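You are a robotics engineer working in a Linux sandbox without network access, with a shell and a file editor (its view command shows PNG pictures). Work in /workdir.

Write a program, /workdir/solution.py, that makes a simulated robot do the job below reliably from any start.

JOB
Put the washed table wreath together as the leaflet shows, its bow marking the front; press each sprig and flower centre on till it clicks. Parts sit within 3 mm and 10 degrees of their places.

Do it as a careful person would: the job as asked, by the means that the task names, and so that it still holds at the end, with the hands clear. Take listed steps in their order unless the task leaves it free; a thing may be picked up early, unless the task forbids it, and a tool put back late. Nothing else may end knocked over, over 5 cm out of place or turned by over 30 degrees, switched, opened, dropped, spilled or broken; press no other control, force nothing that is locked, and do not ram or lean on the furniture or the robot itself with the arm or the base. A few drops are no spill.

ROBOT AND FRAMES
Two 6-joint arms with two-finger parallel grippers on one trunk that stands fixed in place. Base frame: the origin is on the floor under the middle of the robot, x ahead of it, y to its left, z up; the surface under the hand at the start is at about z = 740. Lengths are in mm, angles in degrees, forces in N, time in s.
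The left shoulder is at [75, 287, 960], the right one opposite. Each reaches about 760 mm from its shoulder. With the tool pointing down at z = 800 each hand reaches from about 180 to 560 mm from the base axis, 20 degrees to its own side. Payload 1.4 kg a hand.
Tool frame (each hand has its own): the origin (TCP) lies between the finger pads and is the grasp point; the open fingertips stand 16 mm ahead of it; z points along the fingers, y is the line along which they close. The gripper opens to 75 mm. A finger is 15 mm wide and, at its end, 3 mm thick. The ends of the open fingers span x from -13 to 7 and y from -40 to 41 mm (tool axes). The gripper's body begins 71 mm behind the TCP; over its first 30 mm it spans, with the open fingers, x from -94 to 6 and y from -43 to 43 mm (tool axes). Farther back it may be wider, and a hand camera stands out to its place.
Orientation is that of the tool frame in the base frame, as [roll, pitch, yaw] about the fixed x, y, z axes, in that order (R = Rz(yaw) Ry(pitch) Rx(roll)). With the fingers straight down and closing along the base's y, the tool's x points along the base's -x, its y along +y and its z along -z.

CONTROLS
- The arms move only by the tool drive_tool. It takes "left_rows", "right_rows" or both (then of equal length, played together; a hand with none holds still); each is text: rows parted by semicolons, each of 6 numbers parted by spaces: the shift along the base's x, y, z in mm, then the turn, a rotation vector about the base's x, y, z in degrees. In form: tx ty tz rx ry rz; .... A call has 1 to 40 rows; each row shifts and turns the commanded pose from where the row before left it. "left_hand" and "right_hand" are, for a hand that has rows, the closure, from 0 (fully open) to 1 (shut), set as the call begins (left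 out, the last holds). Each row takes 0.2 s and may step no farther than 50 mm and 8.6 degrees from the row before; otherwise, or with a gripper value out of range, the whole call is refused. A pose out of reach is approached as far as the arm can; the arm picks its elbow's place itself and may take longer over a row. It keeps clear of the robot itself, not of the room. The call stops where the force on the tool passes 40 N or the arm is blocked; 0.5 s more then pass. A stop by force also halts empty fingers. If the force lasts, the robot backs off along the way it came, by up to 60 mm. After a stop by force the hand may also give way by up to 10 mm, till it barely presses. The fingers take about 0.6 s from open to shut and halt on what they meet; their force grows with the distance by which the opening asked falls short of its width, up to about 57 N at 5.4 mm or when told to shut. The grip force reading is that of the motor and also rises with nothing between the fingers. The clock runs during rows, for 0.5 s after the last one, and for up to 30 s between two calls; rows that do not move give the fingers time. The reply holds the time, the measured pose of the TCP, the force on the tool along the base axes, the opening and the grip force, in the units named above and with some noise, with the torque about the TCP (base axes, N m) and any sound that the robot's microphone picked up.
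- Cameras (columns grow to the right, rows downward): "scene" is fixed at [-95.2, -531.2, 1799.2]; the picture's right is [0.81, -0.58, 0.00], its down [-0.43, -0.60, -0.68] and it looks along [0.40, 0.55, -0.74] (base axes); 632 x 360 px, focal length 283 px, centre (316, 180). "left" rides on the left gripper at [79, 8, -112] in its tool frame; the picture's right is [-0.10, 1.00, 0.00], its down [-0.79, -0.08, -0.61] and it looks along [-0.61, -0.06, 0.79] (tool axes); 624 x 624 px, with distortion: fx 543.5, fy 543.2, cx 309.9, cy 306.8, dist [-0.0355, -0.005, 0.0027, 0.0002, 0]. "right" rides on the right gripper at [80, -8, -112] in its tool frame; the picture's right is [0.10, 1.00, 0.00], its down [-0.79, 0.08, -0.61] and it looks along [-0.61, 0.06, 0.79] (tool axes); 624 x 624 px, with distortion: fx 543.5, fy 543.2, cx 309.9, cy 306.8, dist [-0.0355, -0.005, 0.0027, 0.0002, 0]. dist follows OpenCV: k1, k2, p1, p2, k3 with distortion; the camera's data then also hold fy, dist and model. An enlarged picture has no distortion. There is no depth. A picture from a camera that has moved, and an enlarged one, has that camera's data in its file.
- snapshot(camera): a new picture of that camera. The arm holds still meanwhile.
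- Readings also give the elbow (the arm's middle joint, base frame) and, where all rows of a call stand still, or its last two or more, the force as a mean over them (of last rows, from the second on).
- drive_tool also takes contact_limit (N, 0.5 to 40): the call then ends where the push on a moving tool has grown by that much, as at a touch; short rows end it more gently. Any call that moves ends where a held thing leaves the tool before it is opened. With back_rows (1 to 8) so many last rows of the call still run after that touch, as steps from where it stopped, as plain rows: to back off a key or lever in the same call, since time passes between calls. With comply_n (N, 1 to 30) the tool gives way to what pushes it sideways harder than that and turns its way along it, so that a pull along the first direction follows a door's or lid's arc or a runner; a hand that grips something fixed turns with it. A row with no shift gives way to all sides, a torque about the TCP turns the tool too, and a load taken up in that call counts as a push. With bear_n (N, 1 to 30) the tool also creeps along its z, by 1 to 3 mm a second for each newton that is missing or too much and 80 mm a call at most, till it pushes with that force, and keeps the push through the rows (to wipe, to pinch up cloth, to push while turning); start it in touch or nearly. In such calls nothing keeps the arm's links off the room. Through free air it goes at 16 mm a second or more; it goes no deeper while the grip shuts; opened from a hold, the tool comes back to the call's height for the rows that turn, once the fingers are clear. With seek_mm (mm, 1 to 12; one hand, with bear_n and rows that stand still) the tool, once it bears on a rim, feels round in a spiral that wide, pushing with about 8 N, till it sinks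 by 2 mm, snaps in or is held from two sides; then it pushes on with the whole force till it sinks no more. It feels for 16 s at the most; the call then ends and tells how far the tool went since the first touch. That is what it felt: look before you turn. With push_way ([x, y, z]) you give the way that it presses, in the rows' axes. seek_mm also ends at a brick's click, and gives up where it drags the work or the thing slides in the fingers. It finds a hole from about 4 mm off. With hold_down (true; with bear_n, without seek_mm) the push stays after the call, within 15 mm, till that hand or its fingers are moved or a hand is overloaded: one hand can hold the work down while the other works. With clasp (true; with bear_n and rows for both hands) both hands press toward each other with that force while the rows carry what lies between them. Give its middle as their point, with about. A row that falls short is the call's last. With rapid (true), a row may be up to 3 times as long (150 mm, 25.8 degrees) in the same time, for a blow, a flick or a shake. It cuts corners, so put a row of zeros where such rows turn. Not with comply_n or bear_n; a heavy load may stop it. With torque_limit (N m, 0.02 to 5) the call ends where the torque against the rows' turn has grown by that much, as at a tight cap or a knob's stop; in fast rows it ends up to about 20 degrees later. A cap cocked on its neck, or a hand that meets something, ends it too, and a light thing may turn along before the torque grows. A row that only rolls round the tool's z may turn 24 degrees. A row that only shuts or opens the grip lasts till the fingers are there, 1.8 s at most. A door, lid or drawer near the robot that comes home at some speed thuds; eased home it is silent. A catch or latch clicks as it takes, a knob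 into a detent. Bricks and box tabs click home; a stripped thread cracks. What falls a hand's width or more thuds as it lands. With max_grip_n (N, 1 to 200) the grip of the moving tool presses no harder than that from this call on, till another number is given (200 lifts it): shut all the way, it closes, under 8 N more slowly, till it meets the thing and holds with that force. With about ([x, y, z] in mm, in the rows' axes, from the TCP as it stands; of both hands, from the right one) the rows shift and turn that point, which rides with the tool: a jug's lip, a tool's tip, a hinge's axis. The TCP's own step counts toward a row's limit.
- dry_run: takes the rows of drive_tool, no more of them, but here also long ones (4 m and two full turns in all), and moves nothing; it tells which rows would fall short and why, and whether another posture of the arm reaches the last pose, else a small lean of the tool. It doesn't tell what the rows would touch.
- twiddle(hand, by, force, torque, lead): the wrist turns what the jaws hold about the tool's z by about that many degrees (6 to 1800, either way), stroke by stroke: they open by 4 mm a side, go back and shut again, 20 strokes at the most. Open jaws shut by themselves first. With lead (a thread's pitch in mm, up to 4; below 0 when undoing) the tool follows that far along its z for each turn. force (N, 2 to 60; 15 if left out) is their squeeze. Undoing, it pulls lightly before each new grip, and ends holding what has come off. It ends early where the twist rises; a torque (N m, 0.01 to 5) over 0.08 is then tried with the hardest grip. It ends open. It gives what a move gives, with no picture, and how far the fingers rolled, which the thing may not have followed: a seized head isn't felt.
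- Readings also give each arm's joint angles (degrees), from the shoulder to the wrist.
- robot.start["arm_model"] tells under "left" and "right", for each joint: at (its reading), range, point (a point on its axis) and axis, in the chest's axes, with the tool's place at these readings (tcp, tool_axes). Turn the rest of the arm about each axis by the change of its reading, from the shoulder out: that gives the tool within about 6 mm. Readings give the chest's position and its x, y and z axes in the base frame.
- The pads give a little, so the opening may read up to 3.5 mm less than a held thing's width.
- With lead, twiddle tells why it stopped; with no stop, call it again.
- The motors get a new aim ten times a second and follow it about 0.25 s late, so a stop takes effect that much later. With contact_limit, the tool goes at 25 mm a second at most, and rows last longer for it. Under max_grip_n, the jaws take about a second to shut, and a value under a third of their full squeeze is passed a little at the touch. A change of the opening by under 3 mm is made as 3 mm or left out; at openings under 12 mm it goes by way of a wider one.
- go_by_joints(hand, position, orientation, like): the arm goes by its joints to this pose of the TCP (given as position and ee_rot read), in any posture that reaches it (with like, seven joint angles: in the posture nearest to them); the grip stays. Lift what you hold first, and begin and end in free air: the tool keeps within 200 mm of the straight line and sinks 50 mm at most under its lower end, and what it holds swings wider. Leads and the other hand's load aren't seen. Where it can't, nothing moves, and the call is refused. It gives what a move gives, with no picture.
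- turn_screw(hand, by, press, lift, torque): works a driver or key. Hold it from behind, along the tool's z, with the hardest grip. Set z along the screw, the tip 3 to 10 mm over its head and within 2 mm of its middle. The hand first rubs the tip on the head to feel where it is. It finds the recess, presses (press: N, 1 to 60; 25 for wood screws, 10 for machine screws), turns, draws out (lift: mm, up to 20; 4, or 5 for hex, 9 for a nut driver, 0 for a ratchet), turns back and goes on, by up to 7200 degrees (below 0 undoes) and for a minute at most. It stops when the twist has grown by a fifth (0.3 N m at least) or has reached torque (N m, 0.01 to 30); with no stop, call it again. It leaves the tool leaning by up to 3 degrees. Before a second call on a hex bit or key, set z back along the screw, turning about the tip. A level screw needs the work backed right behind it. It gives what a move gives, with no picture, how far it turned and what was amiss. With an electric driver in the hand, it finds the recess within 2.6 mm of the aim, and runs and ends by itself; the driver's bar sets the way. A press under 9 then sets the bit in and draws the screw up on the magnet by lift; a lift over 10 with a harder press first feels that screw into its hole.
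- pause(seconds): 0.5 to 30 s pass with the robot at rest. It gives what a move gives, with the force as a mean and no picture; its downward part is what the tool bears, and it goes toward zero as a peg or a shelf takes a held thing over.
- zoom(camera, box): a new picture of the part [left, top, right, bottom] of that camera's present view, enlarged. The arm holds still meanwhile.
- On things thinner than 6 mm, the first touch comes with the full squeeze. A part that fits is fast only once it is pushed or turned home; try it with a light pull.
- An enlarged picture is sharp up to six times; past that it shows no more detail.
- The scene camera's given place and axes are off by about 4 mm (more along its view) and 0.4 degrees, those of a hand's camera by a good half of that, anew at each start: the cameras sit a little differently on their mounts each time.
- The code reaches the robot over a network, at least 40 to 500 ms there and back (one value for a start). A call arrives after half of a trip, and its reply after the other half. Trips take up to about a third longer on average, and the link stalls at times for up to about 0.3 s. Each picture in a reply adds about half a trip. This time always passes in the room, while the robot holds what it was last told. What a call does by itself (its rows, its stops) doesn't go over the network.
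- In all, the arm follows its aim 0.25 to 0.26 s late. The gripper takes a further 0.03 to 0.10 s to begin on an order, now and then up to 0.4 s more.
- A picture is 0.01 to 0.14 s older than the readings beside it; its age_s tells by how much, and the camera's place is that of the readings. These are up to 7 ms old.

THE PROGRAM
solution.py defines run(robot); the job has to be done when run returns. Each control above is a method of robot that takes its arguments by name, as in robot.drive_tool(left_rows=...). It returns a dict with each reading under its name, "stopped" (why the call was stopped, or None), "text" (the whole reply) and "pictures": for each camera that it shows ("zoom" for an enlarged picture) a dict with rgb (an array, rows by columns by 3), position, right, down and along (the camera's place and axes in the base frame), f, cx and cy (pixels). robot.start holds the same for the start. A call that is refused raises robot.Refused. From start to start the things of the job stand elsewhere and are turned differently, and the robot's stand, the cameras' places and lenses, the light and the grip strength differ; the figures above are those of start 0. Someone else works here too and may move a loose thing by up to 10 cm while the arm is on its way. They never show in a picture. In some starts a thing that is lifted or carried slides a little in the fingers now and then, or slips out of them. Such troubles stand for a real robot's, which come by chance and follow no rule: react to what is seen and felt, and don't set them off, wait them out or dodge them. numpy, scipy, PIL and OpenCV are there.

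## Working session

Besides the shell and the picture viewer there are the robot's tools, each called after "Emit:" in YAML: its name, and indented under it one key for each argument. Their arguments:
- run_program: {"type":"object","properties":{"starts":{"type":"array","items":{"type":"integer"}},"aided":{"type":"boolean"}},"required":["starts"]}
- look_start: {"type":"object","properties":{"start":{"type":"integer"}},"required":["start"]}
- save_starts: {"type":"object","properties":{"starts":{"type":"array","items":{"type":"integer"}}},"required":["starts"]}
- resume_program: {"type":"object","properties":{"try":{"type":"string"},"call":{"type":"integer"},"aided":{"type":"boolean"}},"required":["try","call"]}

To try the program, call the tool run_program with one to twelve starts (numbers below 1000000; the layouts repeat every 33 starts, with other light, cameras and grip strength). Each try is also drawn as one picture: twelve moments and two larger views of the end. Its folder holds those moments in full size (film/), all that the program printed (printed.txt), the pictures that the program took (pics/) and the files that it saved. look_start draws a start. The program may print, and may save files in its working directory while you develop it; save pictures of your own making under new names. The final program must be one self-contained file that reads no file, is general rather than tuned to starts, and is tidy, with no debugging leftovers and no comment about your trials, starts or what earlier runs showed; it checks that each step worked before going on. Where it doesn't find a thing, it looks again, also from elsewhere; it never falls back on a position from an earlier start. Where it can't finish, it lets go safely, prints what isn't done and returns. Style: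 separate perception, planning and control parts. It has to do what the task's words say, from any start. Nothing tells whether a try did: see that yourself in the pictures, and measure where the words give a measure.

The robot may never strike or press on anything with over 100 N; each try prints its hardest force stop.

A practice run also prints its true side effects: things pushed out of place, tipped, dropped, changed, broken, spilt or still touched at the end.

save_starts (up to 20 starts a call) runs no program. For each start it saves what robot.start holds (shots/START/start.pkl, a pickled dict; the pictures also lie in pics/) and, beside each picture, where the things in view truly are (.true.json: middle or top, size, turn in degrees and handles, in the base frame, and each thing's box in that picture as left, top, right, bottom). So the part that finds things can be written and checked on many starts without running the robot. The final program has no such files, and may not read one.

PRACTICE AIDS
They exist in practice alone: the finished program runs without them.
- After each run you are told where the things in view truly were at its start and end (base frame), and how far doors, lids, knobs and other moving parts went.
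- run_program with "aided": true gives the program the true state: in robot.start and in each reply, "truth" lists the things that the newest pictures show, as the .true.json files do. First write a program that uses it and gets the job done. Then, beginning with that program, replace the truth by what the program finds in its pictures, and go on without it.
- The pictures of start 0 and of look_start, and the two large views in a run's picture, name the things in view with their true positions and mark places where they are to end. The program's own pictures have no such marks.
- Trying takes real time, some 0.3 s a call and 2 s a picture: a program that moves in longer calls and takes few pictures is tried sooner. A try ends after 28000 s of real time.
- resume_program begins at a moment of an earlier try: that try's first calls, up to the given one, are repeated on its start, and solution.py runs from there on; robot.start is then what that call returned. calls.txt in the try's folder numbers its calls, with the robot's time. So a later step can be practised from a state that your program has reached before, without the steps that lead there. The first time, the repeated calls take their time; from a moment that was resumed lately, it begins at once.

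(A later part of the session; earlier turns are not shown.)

```bash
cd /workdir && cat src/00_head.py src/10_geometry.py src/20_model.py
```

```text
"""Puts the table wreath together: candle, berry sprigs, leaf sprigs, flowers, flower centres."""

import re
from collections import Counter
from copy import copy
from dataclasses import dataclass, field
from functools import cached_property, lru_cache

import cv2
import numpy as np
from scipy.ndimage import map_coordinates
from scipy.optimize import least_squares
from scipy.spatial import cKDTree
from scipy.spatial.transform import Rotation

# ======================================================================================
# GEOMETRY (mm and degrees; a pose is a 4 x 4 matrix, and most helpers take stacks)
# ======================================================================================

X, Y, Z = np.eye(3)
HANDS = ("left", "right")


def unit(v):
    v = np.asarray(v, float)
    return v / np.maximum(np.linalg.norm(v, axis=-1, keepdims=True), 1e-9)


def norm(v):
    return np.linalg.norm(v, axis=-1)


def heading(deg):
    a = np.radians(deg)
    return np.stack([np.cos(a), np.sin(a), np.zeros_like(a)], -1)


def bearing(v):
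    return np.degrees(np.arctan2(v[..., 1], v[..., 0]))


def angle_between(a, b):
    return np.degrees(np.arccos(np.clip((unit(a) * unit(b)).sum(-1), -1, 1)))


def turn(axis, deg):
    """Rotation matrices about one axis."""
    x, y, z = unit(axis)
    cross = np.array([[0, -z, y], [z, 0, -x], [-y, x, 0]])
    a = np.radians(np.asarray(deg, float))[..., None, None]
    return np.eye(3) + np.sin(a) * cross + (1 - np.cos(a)) * (cross @ cross)


def from_rotvec(v):
    return Rotation.from_rotvec(v, degrees=True).as_matrix()


def to_rotvec(matrix):
    return Rotation.from_matrix(matrix).as_rotvec(degrees=True)


def pose(position=(0, 0, 0), rotation=np.eye(3)):
    position, rotation = np.asarray(position, float), np.asarray(rotation, float)
    out = np.zeros(np.broadcast_shapes(position.shape[:-1], rotation.shape[:-2]) + (4, 4))
    out[..., :3, :3], out[..., :3, 3], out[..., 3, 3] = rotation, position, 1
    return out


def inverse(frame):
    back = np.swapaxes(frame[..., :3, :3], -1, -2)
    return pose(-(back @ frame[..., :3, 3:])[..., 0], back)


def apply(frame, points):
    """Points (n, 3) or one point, given in a frame (or in each of a stack), in the outer frame."""
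    points = np.asarray(points, float)
    if points.ndim == 1:
        return frame[..., :3, :3] @ points + frame[..., :3, 3]
    return points @ np.swapaxes(frame[..., :3, :3], -1, -2) + frame[..., None, :3, 3]


def shifted(frame, step):
    return pose(frame[..., :3, 3] + step, frame[..., :3, :3])


def nudged(frame, six):
    """The frame shifted and turned by six numbers in its own axes."""
    return frame @ pose(six[:3], from_rotvec(six[3:6]))


def axis_frame(origin, axis, x_hint=X):
    """A frame with its z along the axis."""
    z = unit(axis)
    x = x_hint if abs(z @ unit(x_hint)) < 0.99 else np.roll(x_hint, 1)
    x = unit(x - z * (x @ z))
    return pose(origin, np.stack([x, np.cross(z, x), z], -1))


def tool_down(yaw, pitch=0.0, lean=0.0):
    """Fingers down, the camera's side facing away from yaw; pitch tips the fingers toward yaw."""
    return turn(Z, yaw) @ turn(X, lean) @ turn(Y, -np.asarray(pitch, float)) @ np.diag([-1.0, 1.0, -1.0])


class Kinematics:
    """Closed-form kinematics of one arm: yaw, three parallel pitches, wrist yaw and roll."""

    JOINTS = [0, 1, 3, 4, 5, 6]
    STRAIGHT = np.array([0.0, 0.0, 90.0, 0.0, 90.0, 0.0])

    def __init__(self, start, hand):
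        model = start["arm_model"][hand]
        chest = pose(start["chest position"], np.array(start["chest axes"]).T)
        at = np.array(model["at"])[self.JOINTS]
        axes = unit(np.array(model["axis"])[self.JOINTS])
        points = np.array(model["point"], float)[self.JOINTS]
        tool = pose(model["tcp"], Rotation.from_matrix(np.array(model["tool_axes"]).T).as_matrix())
        self.start_tool = chest @ tool
        self.limits = np.array(model["range"])[self.JOINTS]
        moved = pose()
        for i in range(6):
            spin = turn(axes[i], self.STRAIGHT[i] - at[i])
            step = pose(points[i] - spin @ points[i], spin)
            points[i], axes[i] = apply(moved, points[i]), moved[:3, :3] @ axes[i]
            moved = moved @ step
        self.signs = np.sign([axes[0, 2], 1, 1, 1, axes[4, 2], axes[5, 0]])
        self.base = apply(chest, [points[0, 0], points[0, 1], points[1, 2]])
        self.shoulder = (points[1, 0] - points[0, 0]) * X
        self.upper, self.fore = (points[2] - points[1]) * [0, 0, 1], (points[3] - points[2]) * [1, 0, 1]
        self.wrist = (points[4, 0] - points[3, 0]) * X
        self.tool_offset = ((moved @ tool)[:3, 3] - points[3] - self.wrist) * [1, 0, 1]
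        self.tool_axes = np.array([[0.0, 0, 1], [0, 1, 0], [-1, 0, 0]])

    def chain(self, joints):
        """The tool's pose, and the shoulder, elbow, wrist pitch and wrist yaw points."""
        a = (np.asarray(joints, float) - self.STRAIGHT) * self.signs
        plane = turn(Z, a[..., 0])
        pitch = np.cumsum(a[..., 1:4], -1)
        links = [plane @ turn(Y, pitch[..., i]) for i in range(3)]
        points = [self.base + plane @ self.shoulder]
        for link, vector in zip(links, (self.upper, self.fore, self.wrist)):
            points.append(points[-1] + link @ vector)
        hand = links[2] @ turn(Z, a[..., 4]) @ turn(X, a[..., 5])
        return pose(points[-1] + hand @ self.tool_offset, hand @ self.tool_axes), np.stack(points, -2)

    def forward(self, joints):
        return self.chain(joints)[0]

    def inverse(self, tool):
        """Joint angles for the pose; NaN where it lies beyond the arm's length."""
        hand = tool[..., :3, :3] @ self.tool_axes.T
        wrist = tool[..., :3, 3] - hand @ self.tool_offset - self.base
        yaw = bearing(wrist)
        local = turn(Z, -yaw) @ hand
        swing = np.degrees(np.arcsin(np.clip(local[..., 1, 0], -1, 1)))
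        pitch = np.degrees(np.arctan2(-local[..., 2, 0], local[..., 0, 0]))
        roll = np.degrees(np.arctan2(-local[..., 1, 2], local[..., 1, 1]))
        out = norm(wrist[..., :2]) - self.shoulder[0] - self.wrist[0] * np.cos(np.radians(pitch))
        up = wrist[..., 2] + self.wrist[0] * np.sin(np.radians(pitch))
        upper, fore, span = norm(self.upper), norm(self.fore), np.hypot(out, up)
        with np.errstate(invalid="ignore"):
            bend = np.degrees(np.arccos((span**2 - upper**2 - fore**2) / (2 * upper * fore)))
            lift = np.degrees(np.arccos((span**2 + upper**2 - fore**2) / (2 * upper * span)))
        shoulder = np.degrees(np.arctan2(out, up)) - lift
        elbow = bend - np.degrees(np.arctan2(self.fore[0], self.fore[2]))
        return np.stack([yaw, shoulder, elbow, pitch - shoulder - elbow, swing, roll], -1) * self.signs + self.STRAIGHT

    def margin(self, joints):
        """Degrees to the nearest joint limit, the stretched elbow included."""
        low = self.limits[:, 0].copy()
        low[2] = max(low[2], 22.0)
        low[4] = max(low[4], 14.0)
        high = np.minimum(self.limits[:, 1], [180, 180, 180, 180, 166, 180])
        return np.nan_to_num(np.minimum(joints - low, high - joints).min(-1), nan=-99.0)

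    def jacobian(self, joints):
        """The tool's shift (mm) and turn (degrees) per degree of each joint."""
        here, there = self.forward(joints), self.forward(joints + 0.01 * np.eye(6))
        return np.hstack([there[:, :3, 3] - here[:3, 3], to_rotvec(there[:, :3, :3] @ here[:3, :3].T)]).T / 0.01


class View:
    """One picture with its lens and the pose that the camera is believed to have."""

    def __init__(self, picture):
        self.rgb = np.asarray(picture["rgb"])
        axes = np.array([picture["right"], picture["down"], picture["along"]], float).T
        self.stated = pose(picture["position"], Rotation.from_matrix(axes).as_matrix())
        self.pose = self.stated
        self.focal = np.array([picture["f"], picture.get("fy", picture["f"])], float)
        self.middle = np.array([picture["cx"], picture["cy"]], float) - 0.5
        self.distortion = np.array(picture.get("dist", np.zeros(5)), float)
        self.size = np.array(self.rgb.shape[1::-1])
        self.arm, self.joints, self.hidden = None, None, None

    @cached_property
    def labels(self):
        return label_colours(self)

    @property
    def eye(self):
        return self.pose[:3, 3]

    def project(self, points, camera=None):
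        camera = self.pose if camera is None else camera
        local = (np.asarray(points, float) - camera[:3, 3]) @ camera[:3, :3]
        depth = np.maximum(local[..., 2], 1.0)
        x, y = np.clip(local[..., 0] / depth, -1.6, 1.6), np.clip(local[..., 1] / depth, -1.6, 1.6)
        k1, k2, p1, p2, k3 = self.distortion
        r2 = x * x + y * y
        gain = 1 + r2 * (k1 + r2 * (k2 + r2 * k3))
        bent = np.stack([x * gain + 2 * p1 * x * y + p2 * (r2 + 2 * x * x),
                         y * gain + p1 * (r2 + 2 * y * y) + 2 * p2 * x * y], -1)
        return bent * self.focal + self.middle

    def ray(self, pixels):
        pixels = np.asarray(pixels, float)
        matrix = np.array([[self.focal[0], 0, self.middle[0]], [0, self.focal[1], self.middle[1]], [0, 0, 1]])
        flat = cv2.undistortPoints(pixels.reshape(-1, 1, 2), matrix, self.distortion).reshape(-1, 2)
        return unit(np.c_[flat, np.ones(len(flat))] @ self.pose[:3, :3].T).reshape(pixels.shape[:-1] + (3,))

    def on_level(self, pixels, height):
        ray = self.ray(pixels)
        return self.eye + ray * ((height - self.eye[2]) / np.minimum(ray[..., 2], -1e-3))[..., None]

    def scale(self, point):
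        """Pixels per millimetre at the point."""
        return self.focal[0] / max((point - self.eye) @ self.pose[:3, 2], 1.0)

    def inside(self, pixels, border=0):
        return ((pixels >= border) & (pixels <= self.size - 1 - border)).all(-1)


def sample(image, pixels):
    return map_coordinates(image, [pixels[..., 1], pixels[..., 0]], order=1, mode="nearest")


def grid(*axes):
    """All combinations of the given values, one array for each axis."""
    return [values.ravel() for values in np.meshgrid(*[np.asarray(a, float) for a in axes], indexing="ij")]


def between(first, second, count):
    """Poses on the straight way from one pose to another, without the first."""
    shares = np.linspace(0, 1, count + 1)[1:, None]
    swing = to_rotvec(second[:3, :3] @ first[:3, :3].T)
    return pose(first[:3, 3] + shares * (second[:3, 3] - first[:3, 3]), from_rotvec(shares * swing) @ first[:3, :3])


class Solid:
    """A box, or a cylinder along z, given by its middle and its half sizes."""

    def __init__(self, frame, half, is_round=False):
        self.back, self.half, self.is_round = inverse(frame), np.array(half, float), is_round
        reach = np.abs(frame[:3, :3]) @ self.half
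        self.low, self.high = frame[:3, 3] - reach, frame[:3, 3] + reach

    def distance(self, points):
        beyond = np.abs(apply(self.back, points))
        if self.is_round:
            beyond = np.stack([np.hypot(beyond[:, 0], beyond[:, 1]), beyond[:, 2]], -1)
        beyond = beyond - self.half[-beyond.shape[1]:]
        return norm(np.maximum(beyond, 0)) + np.minimum(beyond.max(1), 0)


def cylinder_solid(frame, x, y, low, high, radius):
    return Solid(frame @ pose([x, y, (low + high) / 2]), (radius, radius, (high - low) / 2), True)


def box_solid(frame, xs, ys, zs):
    bounds = np.array([xs, ys, zs], float)
    return Solid(frame @ pose(bounds.mean(1)), (bounds[:, 1] - bounds[:, 0]) / 2)


def clearance(centres, radii, solids, limit=25.0):
    """For each set of balls (sets, balls, 3), the least gap to the solids, up to the limit."""
    gaps = np.full(centres.shape[:2], float(limit))
    if not gaps.size:
        return np.zeros(len(centres))
    reach = np.broadcast_to(radii, gaps.shape[1:])[:, None] + limit
    low, high = centres.min(0) - reach, centres.max(0) + reach
    for solid in solids:
        near = np.flatnonzero(((low < solid.high) & (high > solid.low)).all(1))
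        if len(near):
            found = solid.distance(centres[:, near].reshape(-1, 3)).reshape(len(centres), -1)
            gaps[:, near] = np.minimum(gaps[:, near], found - (reach[near, 0] - limit))
    return gaps.min(1)


def ball_gap(centres, radii, other_centres, other_radii):
    """The least gap between two sets of balls; either may be a stack of sets."""
    squared = ((centres**2).sum(-1)[..., :, None] + (other_centres**2).sum(-1)[..., None, :]
               - 2 * centres @ np.swapaxes(other_centres, -1, -2))
    return (np.sqrt(np.maximum(squared, 0)) - radii[:, None] - other_radii).min((-1, -2))


# ======================================================================================
# MODEL: the things of the job, the arms, and what is known of the table
# ======================================================================================

TABLE_Z = 740.0
TRAY_Z, RIM_TOP = 744.0, 752.0
TRAY_HALF = np.array([150.0, 105.0])

# The ring's frame lies on the floor under its middle, with x toward the bow.
PLATE_RADIUS, PLATE_TOP = 121.0, 750.0
PEG_CIRCLE = 88.0
RING_RADIUS, RING_TOP = 104.0, 767.0
PEG_TOP, PEG_RADIUS = 779.0, 2.4
STEM_RADIUS, FLANGE_Z, FLANGE_RADIUS, STEM_TOP = 3.4, 803.0, 8.0, 818.0
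FLOWER_HUB, HOLDER_TOP = 809.0, 762.0
BOW = np.stack(grid((104, 108, 112), np.arange(-16, 17, 2), (758, 762, 766)), 1)

# What the leaflet shows on the twelve pegs, anticlockwise from the bow as seen from above.
LEAFLET = ("berry", "purple", "leaf", "berry", "pink", "leaf") * 2
PEGS = PEG_CIRCLE * heading(15.0 + 30.0 * np.arange(12))
STEMS = (1, 4, 7, 10)

FAMILY = {"candle": "candle", "berry": "sprig", "leaf": "sprig", "pink": "flower", "purple": "flower", "centre": "centre"}

# The firm body of each part, as cylinders (bottom, top, radius) on its axis.
SHAPES = {"candle": ((0, 90, 25), (90, 107, 4)), "sprig": ((0, 14, 6.5), (14, 61, 16)),
          "flower": ((0, 8, 24),), "centre": ((0, 16, 9),)}

# The robot's own bench, mast and shoulders, and how far out it can take things from the table.
SHOULDER, REACH = (75.0, 287.0), 715.0
HOME = {"left": pose([270, 300, 985], tool_down(-10)), "right": pose([270, -270, 985], tool_down(15))}
STAND = [box_solid(pose(), (-150, 175), (-450, 450), (800, 890)), box_solid(pose(), (-110, 60), (-60, 60), (890, 1700)),
         cylinder_solid(pose(), 60, 300, 890, 1005, 66), cylinder_solid(pose(), 60, -300, 890, 1005, 66)]


def room_solids(ring, surveyed):
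    """Keep-outs: the wall at the counter's right end with what hangs there, and the leaflet till it has been seen."""
    frame = pose(ring[:3, 3])
    found = [box_solid(frame, (-900, 600), (-900, -610), (740, 1400)), box_solid(frame, (-900, -130), (-900, -545), (820, 1200))]
    return found if surveyed else found + [box_solid(frame, (215, 600), (-260, 200), (740, 1040))]


def peg_cylinders(index):
    """One peg as rows of x, y, bottom, top, radius."""
    x, y, _ = PEGS[index]
    if index not in STEMS:
        return [(x, y, RING_TOP, PEG_TOP, PEG_RADIUS)]
    return [(x, y, RING_TOP, FLANGE_Z - 0.2, STEM_RADIUS), (x, y, FLANGE_Z - 0.2, FLANGE_Z, FLANGE_RADIUS),
            (x, y, FLANGE_Z, STEM_TOP, PEG_RADIUS)]


def cylinder_points(cylinder, count=16):
    x, y, low, high, radius = cylinder
    rim = radius * heading(np.arange(count) * 360.0 / count) + [x, y, 0]
    return np.vstack([rim + low * Z, rim + high * Z])


@dataclass(eq=False)
class Part:
    """A loose or fitted part; its frame lies in the middle of its underside, with z along its axis."""
    kind: str
    frame: np.ndarray
    views: list = field(default_factory=list)

    @property
    def family(self):
        return FAMILY[self.kind]

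    @property
    def shape(self):
        return SHAPES[self.family]

    @property
    def length(self):
        return self.shape[-1][1]

    @property
    def radius(self):
        return max(radius for _, _, radius in self.shape)

    @property
    def axis(self):
        return self.frame[:3, 2]

    @property
    def middle(self):
        return apply(self.frame, self.length / 2 * Z)

    @property
    def upright(self):
        return self.axis[2] > 0.7

    def solids(self, wider=0.0):
        return [cylinder_solid(self.frame, 0, 0, low, high, radius + wider) for low, high, radius in self.shape]

    def outline(self):
        """Point sets whose hulls cover what shows of the part."""
        pieces = ((0, 14, 7), (18, 58, 18)) if self.family == "sprig" else self.shape
        return [apply(self.frame, cylinder_points((0, 0) + piece, 12)) for piece in pieces]

    def hull(self):
        """Points on the part's rims and walls, in its own frame."""
        return np.vstack([cylinder_points((0, 0, low + inset, high - inset, radius), 12) for low, high, radius in self.shape
                          for inset in np.arange(0, (high - low) / 2 - 3, 14)])


@dataclass(eq=False)
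class Seat:
    """A part's place on the ring: where its underside belongs, and how far it slides on to get there."""
    kind: str
    spot: np.ndarray
    depth: float
    clicks: bool
    filled: bool = False
    clicked: bool = False

    @property
    def done(self):
        return self.filled and self.clicked == self.clicks

    def frame(self, ring):
        return ring @ pose(self.spot)


def leaflet_steps():
    """The seats, step by step in the leaflet's order."""
    def sprigs(kind):
        return [Seat(kind, PEGS[i] + RING_TOP * Z, PEG_TOP - RING_TOP, True) for i in range(12) if LEAFLET[i] == kind]
    return [[Seat("candle", PLATE_TOP * Z, HOLDER_TOP - PLATE_TOP, False)], sprigs("berry"), sprigs("leaf"),
            [Seat(LEAFLET[i], PEGS[i] + FLANGE_Z * Z, STEM_TOP - FLANGE_Z, False) for i in STEMS],
            [Seat("centre", PEGS[i] + FLOWER_HUB * Z, STEM_TOP - FLOWER_HUB, True) for i in STEMS]]


def finger_corners(width, side):
    """Corner points (tool frame) of the thin front and of the thick root of one finger."""
    def slab(z, x_low, thickness):
        return [(x, side * (width / 2 + y), z) for x in (x_low, 6.5) for y in (0, thickness)]
    waist = slab(-18, -39, 8)
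    return np.array(slab(16, -6.5, 3) + waist, float), np.array(waist + slab(-50, -86, 28) + slab(-72, -86, 28), float)


@lru_cache(maxsize=None)
def gripper_balls(hand, width):
    """The gripper with its camera as balls in the tool frame: centres and radii."""
    balls = []
    for z, x_low, radius, count in ((14.5, -8, 1.5, 4), (11, -12, 1.7, 5), (7, -16, 2, 5), (2, -21, 2.3, 5), (-4, -27, 2.7, 6),
                                    (-10, -33, 3.2, 6), (-17, -41, 4.2, 6), (-25, -50, 6, 6), (-35, -64, 9, 5),
                                    (-47, -84, 13, 5), (-60, -88, 14, 5)):
        balls += [(x, side * (width / 2 + radius), z, radius) for x in np.linspace(x_low + radius, 7.5 - radius, count) for side in (-1, 1)]
    balls += [(x, y, -85, 15) for x in (-80, -56, -32, -9) for y in (-30, 0, 30)]
    balls += [(-44, 0, z, 37) for z in (-118, -148, -178)]
    aside = 8 if hand == "left" else -8
    balls += [(x, aside * x / 85, -123, 7) for x in range(0, 70, 11)] + [(85, aside, -122, 20)]
    return np.array(balls, float)[:, :3], np.array(balls, float)[:, 3]


class Arm:
    """What is known of one arm. Joint angles are given as the motors read them, less the play in the gears."""

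    STIFFNESS = np.array([80.0, 80, 80, 10, 10, 10])

    def __init__(self, start, hand):
        self.hand = hand
        self.kinematics = Kinematics(start, hand)
        self.stated_mount = inverse(self.kinematics.start_tool) @ View(start["pictures"][hand]).stated
        self.set_errors(np.zeros(17))
        self.play = np.zeros(6)
        self.white = np.full(3, 180.0)
        self.held, self.hold, self.in_hand = None, None, None
        self.take_in(start)

    def set_errors(self, values):
        """Six joint zeros, the camera's seat on the gripper, and the shoulder's shift and lean."""
        base = pose(self.kinematics.base)
        self.errors, self.offsets = values, values[:6]
        self.mount = nudged(self.stated_mount, values[6:12])
        self.seat = nudged(base, np.r_[values[12:], 0]) @ inverse(base)

    def take_in(self, reply):
        rotation = Rotation.from_euler("xyz", reply[self.hand + "_ee_rot"], degrees=True).as_matrix()
        self.joints = self.kinematics.inverse(pose(reply[self.hand + "_position"], rotation)) - self.play
        self.width = reply[self.hand + "_width"]
        self.force = np.array(reply[self.hand + "_force"])
        if self.held:
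            self.held.frame = self.tool @ self.in_hand

    def grasp(self, part, hold):
        """The fingers have shut on the part: they centre it between them, and leave it be in their plane."""
        meant = inverse(hold.tools(0.0))
        aside = apply(inverse(self.tool), part.middle) - apply(meant, part.length / 2 * Z)
        self.held, self.hold, part.views = part, hold, []
        self.place_in_hand(shifted(meant, aside * [1, 0, 1]))

    def place_in_hand(self, in_hand):
        self.in_hand, self.held.frame = in_hand, self.tool @ in_hand

    def release(self):
        part, self.held = self.held, None
        return part

    def bend(self, joints):
        """What the joints' zeros and the links' weight add to the readings."""
        angles = np.radians(joints - Kinematics.STRAIGHT)
        pitch, none = angles[..., 1:4].sum(-1), 0 * angles[..., 0]
        return self.offsets + np.stack([none, 0.37 * np.sin(angles[..., 1]), none, 0.86 * np.cos(pitch),
                                        -0.69 * np.sin(pitch) * np.sin(angles[..., 4]), none], -1)

    def tool_at(self, joints):
        return self.seat @ self.kinematics.forward(joints + self.bend(joints))

    def solve(self, tool):
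        joints = self.kinematics.inverse(inverse(self.seat) @ tool)
        return joints - self.bend(joints - self.bend(joints))

    def margin(self, joints):
        return self.kinematics.margin(joints)

    def yielding(self, joints, point):
        """The joints are springs (N m per radian): by how many degrees each has to be commanded
        past the posture for each newton with which the point is to push straight down."""
        jacobian = self.kinematics.jacobian(joints)
        rise = np.degrees(jacobian[2]) + np.cross(jacobian[3:].T, point - self.tool_at(joints)[:3, 3])[:, 2]
        return -np.degrees(rise / 1000 / self.STIFFNESS)

    @property
    def home(self):
        return self.solve(HOME[self.hand])

    @property
    def tool(self):
        return self.tool_at(self.joints)

    def link_balls(self, joints):
        """The forearm and the wrist as balls."""
        tool, points = self.kinematics.chain(joints + self.offsets)
        tool, points = self.seat @ tool, apply(self.seat, points)
        elbow, pitch, swing = points[..., 1:2, :], points[..., 2:3, :], points[..., 3:4, :]
        outer = np.cross(tool[..., None, :3, 2], unit(np.cross(pitch - elbow, pitch - points[..., :1, :])))
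        forearm = elbow + (pitch - elbow) * np.linspace(0, 1, 6)[:, None]
        return np.concatenate([forearm, swing, swing + 45 * unit(outer), swing - 45 * unit(outer)], -2), np.full(9, 46.0)

    def balls(self, joints, width, loaded=False):
        """The arm and its gripper as balls; if loaded, with what it holds and the room that this takes if it slides down."""
        tool, (centres, radii), links = self.tool_at(joints), gripper_balls(self.hand, round(width)), self.link_balls(joints)
        groups = [(apply(tool, centres), radii), links]
        if loaded and self.held:
            load = apply(tool @ self.in_hand, self.held.hull())
            groups += [(load - share * self.held.length * Z, np.zeros(load.shape[-2])) for share in (0, 0.28)]
        return np.concatenate([centres for centres, _ in groups], -2), np.concatenate([radii for _, radii in groups])

    def own_gap(self, joints):
        """How far the camera and the gripper stay from the arm's own upper arm."""
        tool, points = self.kinematics.chain(joints)
        upper = points[..., :1, :] + (points[..., 1:2, :] - points[..., :1, :]) * np.linspace(0, 0.8, 6)[:, None]
        return ball_gap(apply(tool, [(85, 0, -122), (-44, 0, -100), (0, 0, 0)]), np.array([24.0, 60, 30]), upper, np.full(6, 42.0))

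    def solids(self, joints=None):
        """The arm as an obstacle, with what it holds."""
        joints = self.joints if joints is None else joints
        tool, side = self.tool_at(joints), self.width / 2
        found = [box_solid(tool, (-42, 10), (-side - 12, side + 12), (-20, 19)), box_solid(tool, (-96, 10), (-side - 32, side + 32), (-72, -20)),
                 box_solid(tool, (-96, 10), (-48, 48), (-200, -72)), box_solid(tool, (0, 108), (-30, 30), (-145, -99))]
        found += [cylinder_solid(pose(centre), 0, 0, -radius, radius, radius) for centre, radius in zip(*self.link_balls(joints))]
        return found + (Part(self.held.kind, tool @ self.in_hand).solids() if self.held else [])


class World:
    """What is known of the table: the ring, the trays, the loose parts and the fitted ones."""

    def __init__(self):
        self.ring = None
        self.room = []
        self.trays = []
        self.tray_pegs = []
        self.loose = []
        self.bare = np.zeros((0, 3))
        self.steps = leaflet_steps()
        self.surveyed = False

    @property
    def fitted(self):
        return [Part(seat.kind, seat.frame(self.ring)) for step in self.steps for seat in step if seat.filled]

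    def bare_pegs(self):
        """What still shows of the pegs, as cylinders in the ring's frame."""
        tops = [seat.spot + SHAPES[FAMILY[seat.kind]][0][1] * Z for step in self.steps for seat in step if seat.filled]
        found = []
        for x, y, low, high, radius in (cylinder for index in range(12) for cylinder in peg_cylinders(index)):
            low = max([low] + [top[2] for top in tops if np.hypot(top[0] - x, top[1] - y) < 1])
            found += [(x, y, low, high, radius)] if high > low else []
        return found

    def wanted(self):
        """How many parts of each kind are still to be fitted."""
        return Counter(seat.kind for step in self.steps for seat in step if not seat.filled)

    def floor(self, point):
        """The height of what a part rests on at this spot."""
        inside = [(np.abs(apply(inverse(tray), point)[:2]) < TRAY_HALF).all() for tray in self.trays]
        return TRAY_Z if any(inside) else TABLE_Z

    def part_solids(self, without=None):
        return [solid for part in self.loose if part is not without for solid in part.solids()]

    def fixtures(self):
        """The ring with what is on it, and the trays' rims and pegs."""
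        found = [solid for part in self.fitted for solid in part.solids()]
        if self.ring is not None:
            found += [cylinder_solid(self.ring, 0, 0, TABLE_Z, PLATE_TOP, PLATE_RADIUS), cylinder_solid(self.ring, 0, 0, TABLE_Z, RING_TOP, RING_RADIUS)]
            found += [cylinder_solid(self.ring, *c) for index in range(12) for c in peg_cylinders(index)]
        x, y = TRAY_HALF
        found += [box_solid(tray, xs, ys, (TABLE_Z, RIM_TOP)) for tray in self.trays for xs, ys in
                  (((-x, 6 - x), (-y, y)), ((x - 6, x), (-y, y)), ((-x, x), (-y, 6 - y)), ((-x, x), (y - 6, y)))]
        return found + [cylinder_solid(pose(), x, y, TRAY_Z, top, PEG_RADIUS) for x, y, top in self.tray_pegs]

    def floors(self):
        """The table's top and the trays' bottoms. Till the table has been seen, anything may stand on it."""
        table = box_solid(pose(), (0, 2000), (-2000, 2000), (0, TABLE_Z if self.surveyed else 858))
        return [table] + [Solid(shifted(tray, TABLE_Z * Z), np.r_[TRAY_HALF, TRAY_Z - TABLE_Z]) for tray in self.trays]

    def solids(self, without=None):
        return STAND + self.room + self.floors() + self.fixtures() + self.part_solids(without)
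```

```bash
cd /workdir && cat src/30_ring.py src/35_colour.py
```

```text
# ======================================================================================
# PERCEPTION: outlines, the ring, and the arms' calibration on it
# ======================================================================================

def fill_hulls(view, point_sets):
    mask = np.zeros(view.rgb.shape[:2], np.uint8)
    for points in point_sets:
        hull = cv2.convexHull(view.project(points).astype(np.float32))
        cv2.fillConvexPoly(mask, np.round(np.clip(hull, -9000, 9000) * 16).astype(np.int32), 1, shift=4)
    return mask


def gripper_mask(view, tool, width, grow=10):
    """Where a hand's own camera sees its gripper."""
    parts = [corners for side in (-1, 1) for corners in finger_corners(width, side)]
    parts.append(np.array([(x, y, z) for x in (-60, 6) for y in (-70, 70) for z in (-95, -68)], float))
    mask = fill_hulls(view, [apply(tool, corners) for corners in parts])
    reach = int(grow * view.focal[0] / 540)
    return cv2.distanceTransform(1 - mask, cv2.DIST_L2, 3) <= reach


def cylinder_outline(view, frame, cylinders, step=2.0):
    """Points (in the frame) on the joint outline of upright cylinders, and its normals in the picture."""
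    eye = apply(inverse(frame), view.eye)
    points, tangents, outwards = [], [], []
    for x, y, low, high, radius in cylinders:
        toward, distance = bearing(eye - [x, y, 0]), np.hypot(eye[0] - x, eye[1] - y)
        half = np.degrees(np.arccos(min(1.0, radius / max(distance, 1e-6))))
        count = int(np.clip(4 * radius / step + 1, 4, 40))
        spread = (np.arange(count) + 0.5) / count
        far, near = toward + half + (360 - 2 * half) * spread, toward - half + 2 * half * spread
        rims = [(far if eye[2] > high else near, high), (near if eye[2] > low else far, low)]
        for angles, level in rims if distance > radius else [(360 * spread, high if eye[2] > high else low)]:
            points.append(radius * heading(angles) + [x, y, level])
            tangents.append(heading(angles + 90))
            outwards.append(heading(angles))
        count = int((high - low) / step)
        for angle in (toward - half, toward + half) if distance > 2 * radius and count else ():
            levels = low + (high - low) * (np.arange(count) + 0.5) / count
            points.append(radius * heading(angle) + [x, y, 0] + levels[:, None] * Z)
            tangents.append(np.tile(Z, (count, 1)))
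            outwards.append(np.tile(heading(angle), (count, 1)))
    points, tangents, outwards = map(np.vstack, (points, tangents, outwards))
    pixels = view.project(apply(frame, points))
    along = view.project(apply(frame, points + 0.1 * tangents)) - pixels
    normals = unit(along[:, ::-1] * [1, -1])
    normals *= np.sign((normals * (view.project(apply(frame, points + 0.1 * outwards)) - pixels)).sum(1))[:, None]
    covered = fill_hulls(view, [apply(frame, cylinder_points(c, 24)) for c in cylinders])
    free = view.inside(pixels, 8) & (sample(covered, pixels + 3 * normals) == 0)
    return points[free], normals[free]


def find_edges(strength, member, pixels, normals, reach, least, blur=1.0):
    """Along each normal, where the strength falls most on leaving the member mask."""
    steps = np.arange(-reach - 2 * blur, reach + 2.01 * blur, 0.5 * blur)
    line = pixels[:, None] + steps[None, :, None] * normals[:, None]
    values, inside = sample(strength, line), sample(member, line) > 0.5
    fall, steps = values[:, :-4] - values[:, 4:], steps[2:-2]
    usable = fall * (inside[:, :-4] | np.c_[inside[:, :2], inside[:, :-6]])
    best = np.clip((usable * np.exp(-0.5 * (steps / (1.2 * reach))**2)).argmax(1), 1, len(steps) - 2)
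    rows = np.arange(len(pixels))
    before, at, after = fall[rows, best - 1], fall[rows, best], fall[rows, best + 1]
    fine = np.clip(0.5 * (before - after) / np.minimum(before - 2 * at + after, -1e-6), -1, 1) * 0.5 * blur
    return pixels + (steps[best] + fine)[:, None] * normals, usable[rows, best] > least


def peg_colour(view):
    """How much greener than red each pixel is, and which pixels have the pegs' green."""
    red, green, blue = cv2.split(cv2.GaussianBlur(view.rgb.astype(np.float32), (0, 0), 0.7))
    return green - red, ((green > 1.15 * red + 3) & (green > 1.3 * blue + 3)).astype(np.float32)


def fit_cylinders(view, frame, cylinders, colour, reaches, slack):
    """The frame moved till the cylinders' outline lies on the coloured edges; slack is how far each
    of its six freedoms may be off. Also gives the edges found and the share of the outline that matched."""
    strength, member = colour
    pivot = pose(np.mean([(c[0], c[1], c[3]) for c in cylinders], axis=0))
    start, change = frame @ pivot, np.zeros(6)
    for reach in reaches:
        points, normals = cylinder_outline(view, frame, cylinders)
        if len(points) < 6:
            return frame, None, 0.0
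        edges, found = find_edges(strength, member, view.project(apply(frame, points)), normals, reach, 5.0)
        if found.sum() < 6:
            return frame, None, 0.0
        points, normals, edges = points[found], normals[found], edges[found]

        def misfit(six):
            moved = nudged(start, six * slack) @ inverse(pivot)
            across = ((view.project(apply(moved, points)) - edges) * normals).sum(1)
            return np.r_[np.sign(across) * np.sqrt(np.log1p((4 * across / reach)**2)), six]
        change = least_squares(misfit, change, method="lm").x
        frame = nudged(start, change * slack) @ inverse(pivot)
    close = np.abs(((view.project(apply(frame, points)) - edges) * normals).sum(1)) < 0.4 * reaches[-1]
    return frame, (points[close], normals[close], edges[close]), close.sum() / len(found)


def top_down(view, height, x_range, y_range, cell):
    """The picture laid flat on a level: cell positions, their pixels, and their colours."""
    xs, ys = np.arange(*x_range, cell), np.arange(*y_range, cell)
    cells = np.stack(np.meshgrid(xs, ys, [height], indexing="ij"), -1)[:, :, 0]
    pixels = view.project(cells).astype(np.float32)
    pixels[((cells - view.eye) @ view.pose[:3, 2]) < 20] = -99
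    return cells, pixels, cv2.remap(view.rgb, pixels, None, cv2.INTER_LINEAR)


def spot_ring(view, hidden):
    """The middle of the dark ring on its pale plate, and how well it matches (0 to 1)."""
    cell = 3.0
    cells, pixels, flat = top_down(view, 757.0, (100, 800), (-400, 500), cell)
    seen = view.inside(pixels) & (sample(hidden.astype(np.uint8), pixels) == 0)
    pale = np.log(flat[..., 2].astype(np.float32) + 12)
    span = np.arange(-42, 43) * cell
    radius = np.hypot(span[:, None], span[None])
    bright = ((radius > 36) & (radius < 64)) | ((radius > 110) & (radius < 118)) | (radius < 22)
    dark = (radius > 76) & (radius < 100)

    def total(image, kernel):
        return cv2.filter2D((image * seen).astype(np.float32), -1, kernel.astype(np.float32), borderType=cv2.BORDER_CONSTANT)
    counts = [np.maximum(total(np.ones_like(pale), k), 1) for k in (bright, dark)]
    means = [total(pale, k) / n for k, n in zip((bright, dark), counts)]
    spread = sum(total(pale**2, k) / n - m**2 for k, n, m in zip((bright, dark), counts, means)) / 2
    gap = np.maximum(means[0] - means[1], 0) / 2
    score = gap**2 / (gap**2 + spread + 0.01) * np.minimum(1, np.minimum(counts[0] / bright.sum(), counts[1] / dark.sum()) / 0.55)
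    best = np.unravel_index(score.argmax(), score.shape)
    return cells[best] * [1, 1, 0], float(score[best])


def match_pegs(view, ring, colour, pegs, shift, spins):
    """Coarse search: the ring's pose that lays most of the pegs on green."""
    points = np.array([(x, y, level) for i in pegs for x, y, low, high, _ in peg_cylinders(i) for level in [(low + high) / 2]])
    between = np.array([turn(Z, 15) @ PEGS[i] + RING_TOP * Z for i in pegs])
    distance = cv2.distanceTransform((colour[1] == 0).astype(np.uint8), cv2.DIST_L2, 3)
    steps = np.arange(-shift, shift + 1, 3)
    offsets = np.stack(np.meshgrid(steps, steps), -1).reshape(-1, 2)
    toward = unit(view.eye - apply(ring, RING_TOP * Z))
    best = (np.inf,)
    for spin in spins:
        for nearer in (-12, 0, 12):
            trial = shifted(ring @ pose(rotation=turn(Z, spin)), nearer * toward)
            pixels = np.round(view.project(apply(trial, np.vstack([points, between])))[None] + offsets[:, None]).astype(int)
            seen = view.inside(pixels)
            pixels = np.clip(pixels, 0, view.size - 1)
            gaps = distance[pixels[..., 1], pixels[..., 0]]
            cost = np.where(seen, np.minimum(gaps, 12), 9)[:, :len(points)].sum(1) + 6 * (seen & (gaps < 1))[:, len(points):].sum(1)
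            if cost.min() < best[0]:
                best = (cost.min(), trial, offsets[cost.argmin()])
    _, trial, offset = best
    swing = view.pose @ pose(rotation=from_rotvec(np.degrees([-offset[1], offset[0], 0] / view.focal[0])))
    wanted = view.project(apply(trial, points)) + offset
    trial = swing @ inverse(view.pose) @ trial @ pose(RING_TOP * Z)
    fine = least_squares(lambda six: np.r_[(view.project(apply(nudged(trial, six), points - RING_TOP * Z)) - wanted).ravel(), 3 * six[3:5]],
                         np.zeros(6), method="lm").x
    return nudged(trial, fine) @ pose(-RING_TOP * Z)


def fit_ring(view, ring, shift=60, spins=np.arange(-8, 9, 2), pegs=range(12)):
    """The ring's pose as this picture shows it, with the matched edges; None if it isn't seen well."""
    colour = peg_colour(view)
    cylinders = [c for i in pegs for c in peg_cylinders(i)]
    ring = match_pegs(view, ring, colour, pegs, shift, spins)
    ring, edges, share = fit_cylinders(view, ring, cylinders, colour, (10, 6, 4, 3, 2.5), np.array([30, 30, 30, 8, 8, 8.0]))
    if edges is None or share < 0.5 or len(edges[0]) < 150:
        return None
    return ring, edges


def bow_votes(view, ring):
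    """How much red lies where the bow would be, for each quarter turn of the ring."""
    red, green, blue = cv2.split(cv2.GaussianBlur(view.rgb.astype(np.float32), (0, 0), 1.0))
    mask = ((red > 2.2 * green) & (red > 1.9 * blue) & (red > 30)).astype(np.float32)
    pixels = [view.project(apply(ring @ pose(rotation=turn(Z, 90 * k)), BOW)) for k in range(4)]
    return np.array([(sample(mask, p) * view.inside(p)).mean() for p in pixels])


def calibrate(arms, sightings, ring):
    """Fit the arms' errors and the ring's place to sightings of (arm, joints, ring as seen from the camera).
    Gives the ring."""
    probes = np.vstack([PEGS[::3] + PEG_TOP * Z, [[0, 0, 860.0]]])
    groups = [(arm, *map(np.array, zip(*[s[1:] for s in sightings if s[0] is arm]))) for arm in arms if any(s[0] is arm for s in sightings)]

    def unpack(values):
        for arm, own in zip(arms, values[:34].reshape(2, 17)):
            arm.set_errors(own)
        return ring @ pose([values[34], values[35], 0], turn(Z, values[36]))

    def gaps(values):
        placed = apply(unpack(values), probes)
        return np.concatenate([apply(arm.tool_at(joints) @ arm.mount @ seen, probes) - placed for arm, joints, seen in groups])

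    expected = np.r_[np.tile([0.5, 0.6, 0.5, 2, 1.5, 3, 1.5, 1.5, 2, 0.15, 0.15, 0.15, 8, 3, 2.5, 0.2, 1.0], 2), 100, 100, 30]
    values = least_squares(lambda v: np.r_[gaps(v).ravel() / 0.6, v / expected], np.zeros(37), loss="soft_l1", f_scale=2.0).x
    return unpack(values)


# ======================================================================================
# PERCEPTION: colours
# ======================================================================================

COLOURS = ("unseen", "other", "wood", "grey", "cream", "amber", "yellow", "pink", "purple", "red", "tube", "leaf", "dark")
CODE = {name: code for code, name in enumerate(COLOURS)}


def plate_colour(view, ring):
    """The colour of the plate inside the ring, which serves as this camera's white."""
    pixels = view.project(apply(ring, 50 * heading(np.arange(0, 360, 5.0)) + PLATE_TOP * Z))
    pixels = pixels[view.inside(pixels) & (sample(view.hidden, pixels) == 0)]
    return np.array([np.median(sample(view.rgb[..., channel], pixels)) for channel in range(3)], float)


def chroma(view, blur=0.8):
    """Per pixel, as logarithms and against the camera's white: red over green, blue over green, brightness."""
    red, green, blue = cv2.split(np.log((cv2.GaussianBlur(view.rgb.astype(np.float32), (0, 0), blur) / view.arm.white + 0.022).astype(np.float32)))
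    return red - green, blue - green, np.maximum(np.maximum(red, green), blue)


def label_colours(view):
    """For each pixel, the code of its colour."""
    red, blue, light = chroma(view, 0.8 * max(1.0, view.focal[0] / 1100))
    tests = {
        "grey": (red > -0.16) & (red < 0.12) & (blue > -0.07) & (blue < 0.25) & (light > -1.3),
        "cream": (red > -0.03) & (red < 0.17) & (blue <= -0.07) & (blue > -0.5) & (light > -1.5),
        "amber": (red > 0.1) & (red < 0.5) & (blue < -0.42),
        "wood": (red > 0.1) & (red < 0.45) & (np.abs(blue + 1.35 * red) < 0.11 + 0.1 * red) & (light > -1.6),
        "yellow": (red > 0.1) & (red < 0.5) & (blue < -0.55 - 0.7 * red),
        "red": (red > 0.55) & (blue > -0.22),
        "pink": (red > 0.3) & (blue > 0.24 * red + 0.02),
        "purple": (blue > 0.3) & (blue > 1.3 * red) & (red > 0),
        "dark": ((red < -0.27) & (light < -0.8)) | ((red < -0.12) & (light < -2.0)),
        "leaf": (red < -0.1 - 0.13 * (blue + 0.4)) & (red < 0.05) & (blue < -0.36) & (blue < 0.95 * red - 0.05),
        "tube": (red < -0.16 + 0.21 * blue) & (blue < 0.95 * red - 0.05) & (blue > -1.15) & (light > -1.7),
    }
    labels = np.full(red.shape, CODE["other"], np.uint8)
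    for name, passed in tests.items():
        labels[passed] = CODE[name]
    tube = (labels == CODE["tube"]).astype(np.uint8)
    speck = cv2.getStructuringElement(cv2.MORPH_ELLIPSE, (2 * int(view.focal[0] / 200) + 1,) * 2)
    labels[tube > cv2.morphologyEx(tube, cv2.MORPH_OPEN, speck)] = CODE["leaf"]
    labels[view.hidden] = CODE["unseen"]
    return labels


class Evidence:
    """The colours in a few pictures, to be asked about points in space."""

    def __init__(self, views, blur=1.2):
        self.views, self.blur = views, blur
        self.labels = [view.labels for view in views]
        self.masks = {}

    def mask(self, index, names):
        if (index, names) not in self.masks:
            found = np.array([name in names for name in COLOURS], np.float32)[self.labels[index]]
            self.masks[index, names] = cv2.GaussianBlur(found, (0, 0), self.blur * self.views[index].focal[0] / 300)
        return self.masks[index, names]

    def count(self, points, names):
        """For points (rows, columns, 3): in how many pictures they have these colours, and in how many they show."""
        hits, seen = np.zeros((2,) + points.shape[:-1], np.float32)
        for index, view in enumerate(self.views):
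            pixels = view.project(points).astype(np.float32)
            hits += cv2.remap(self.mask(index, names), pixels, None, cv2.INTER_LINEAR)
            seen += cv2.remap(self.mask(index, COLOURS[1:]), pixels, None, cv2.INTER_LINEAR)
        return hits, seen

    def share(self, points, names):
        hits, seen = self.count(points, names)
        return hits / (seen + 0.15)

    def mean_share(self, points, names):
        hits, seen = self.count(points, names)
        return hits.mean(1) / (seen.mean(1) + 0.12)

    def masked(self, hulls):
        """The same evidence, with what the hulls of these point sets cover counted as unseen."""
        rest = copy(self)
        rest.labels = [np.where(fill_hulls(view, hulls), CODE["unseen"], labels) for view, labels in zip(self.views, self.labels)]
        rest.masks = {}
        return rest

    def without(self, parts):
        return self.masked([points for part in parts for points in part.outline()])

    def without_ring(self, world):
        hulls = [cylinder_points((0, 0, PLATE_TOP, PEG_TOP, RING_RADIUS + 12), 24)] + [cylinder_points(peg_cylinders(i)[1][:2] + (RING_TOP, STEM_TOP, 10)) for i in STEMS]
        return self.masked([apply(world.ring, points) for points in hulls] + [points for part in world.fitted for points in part.outline()])
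```

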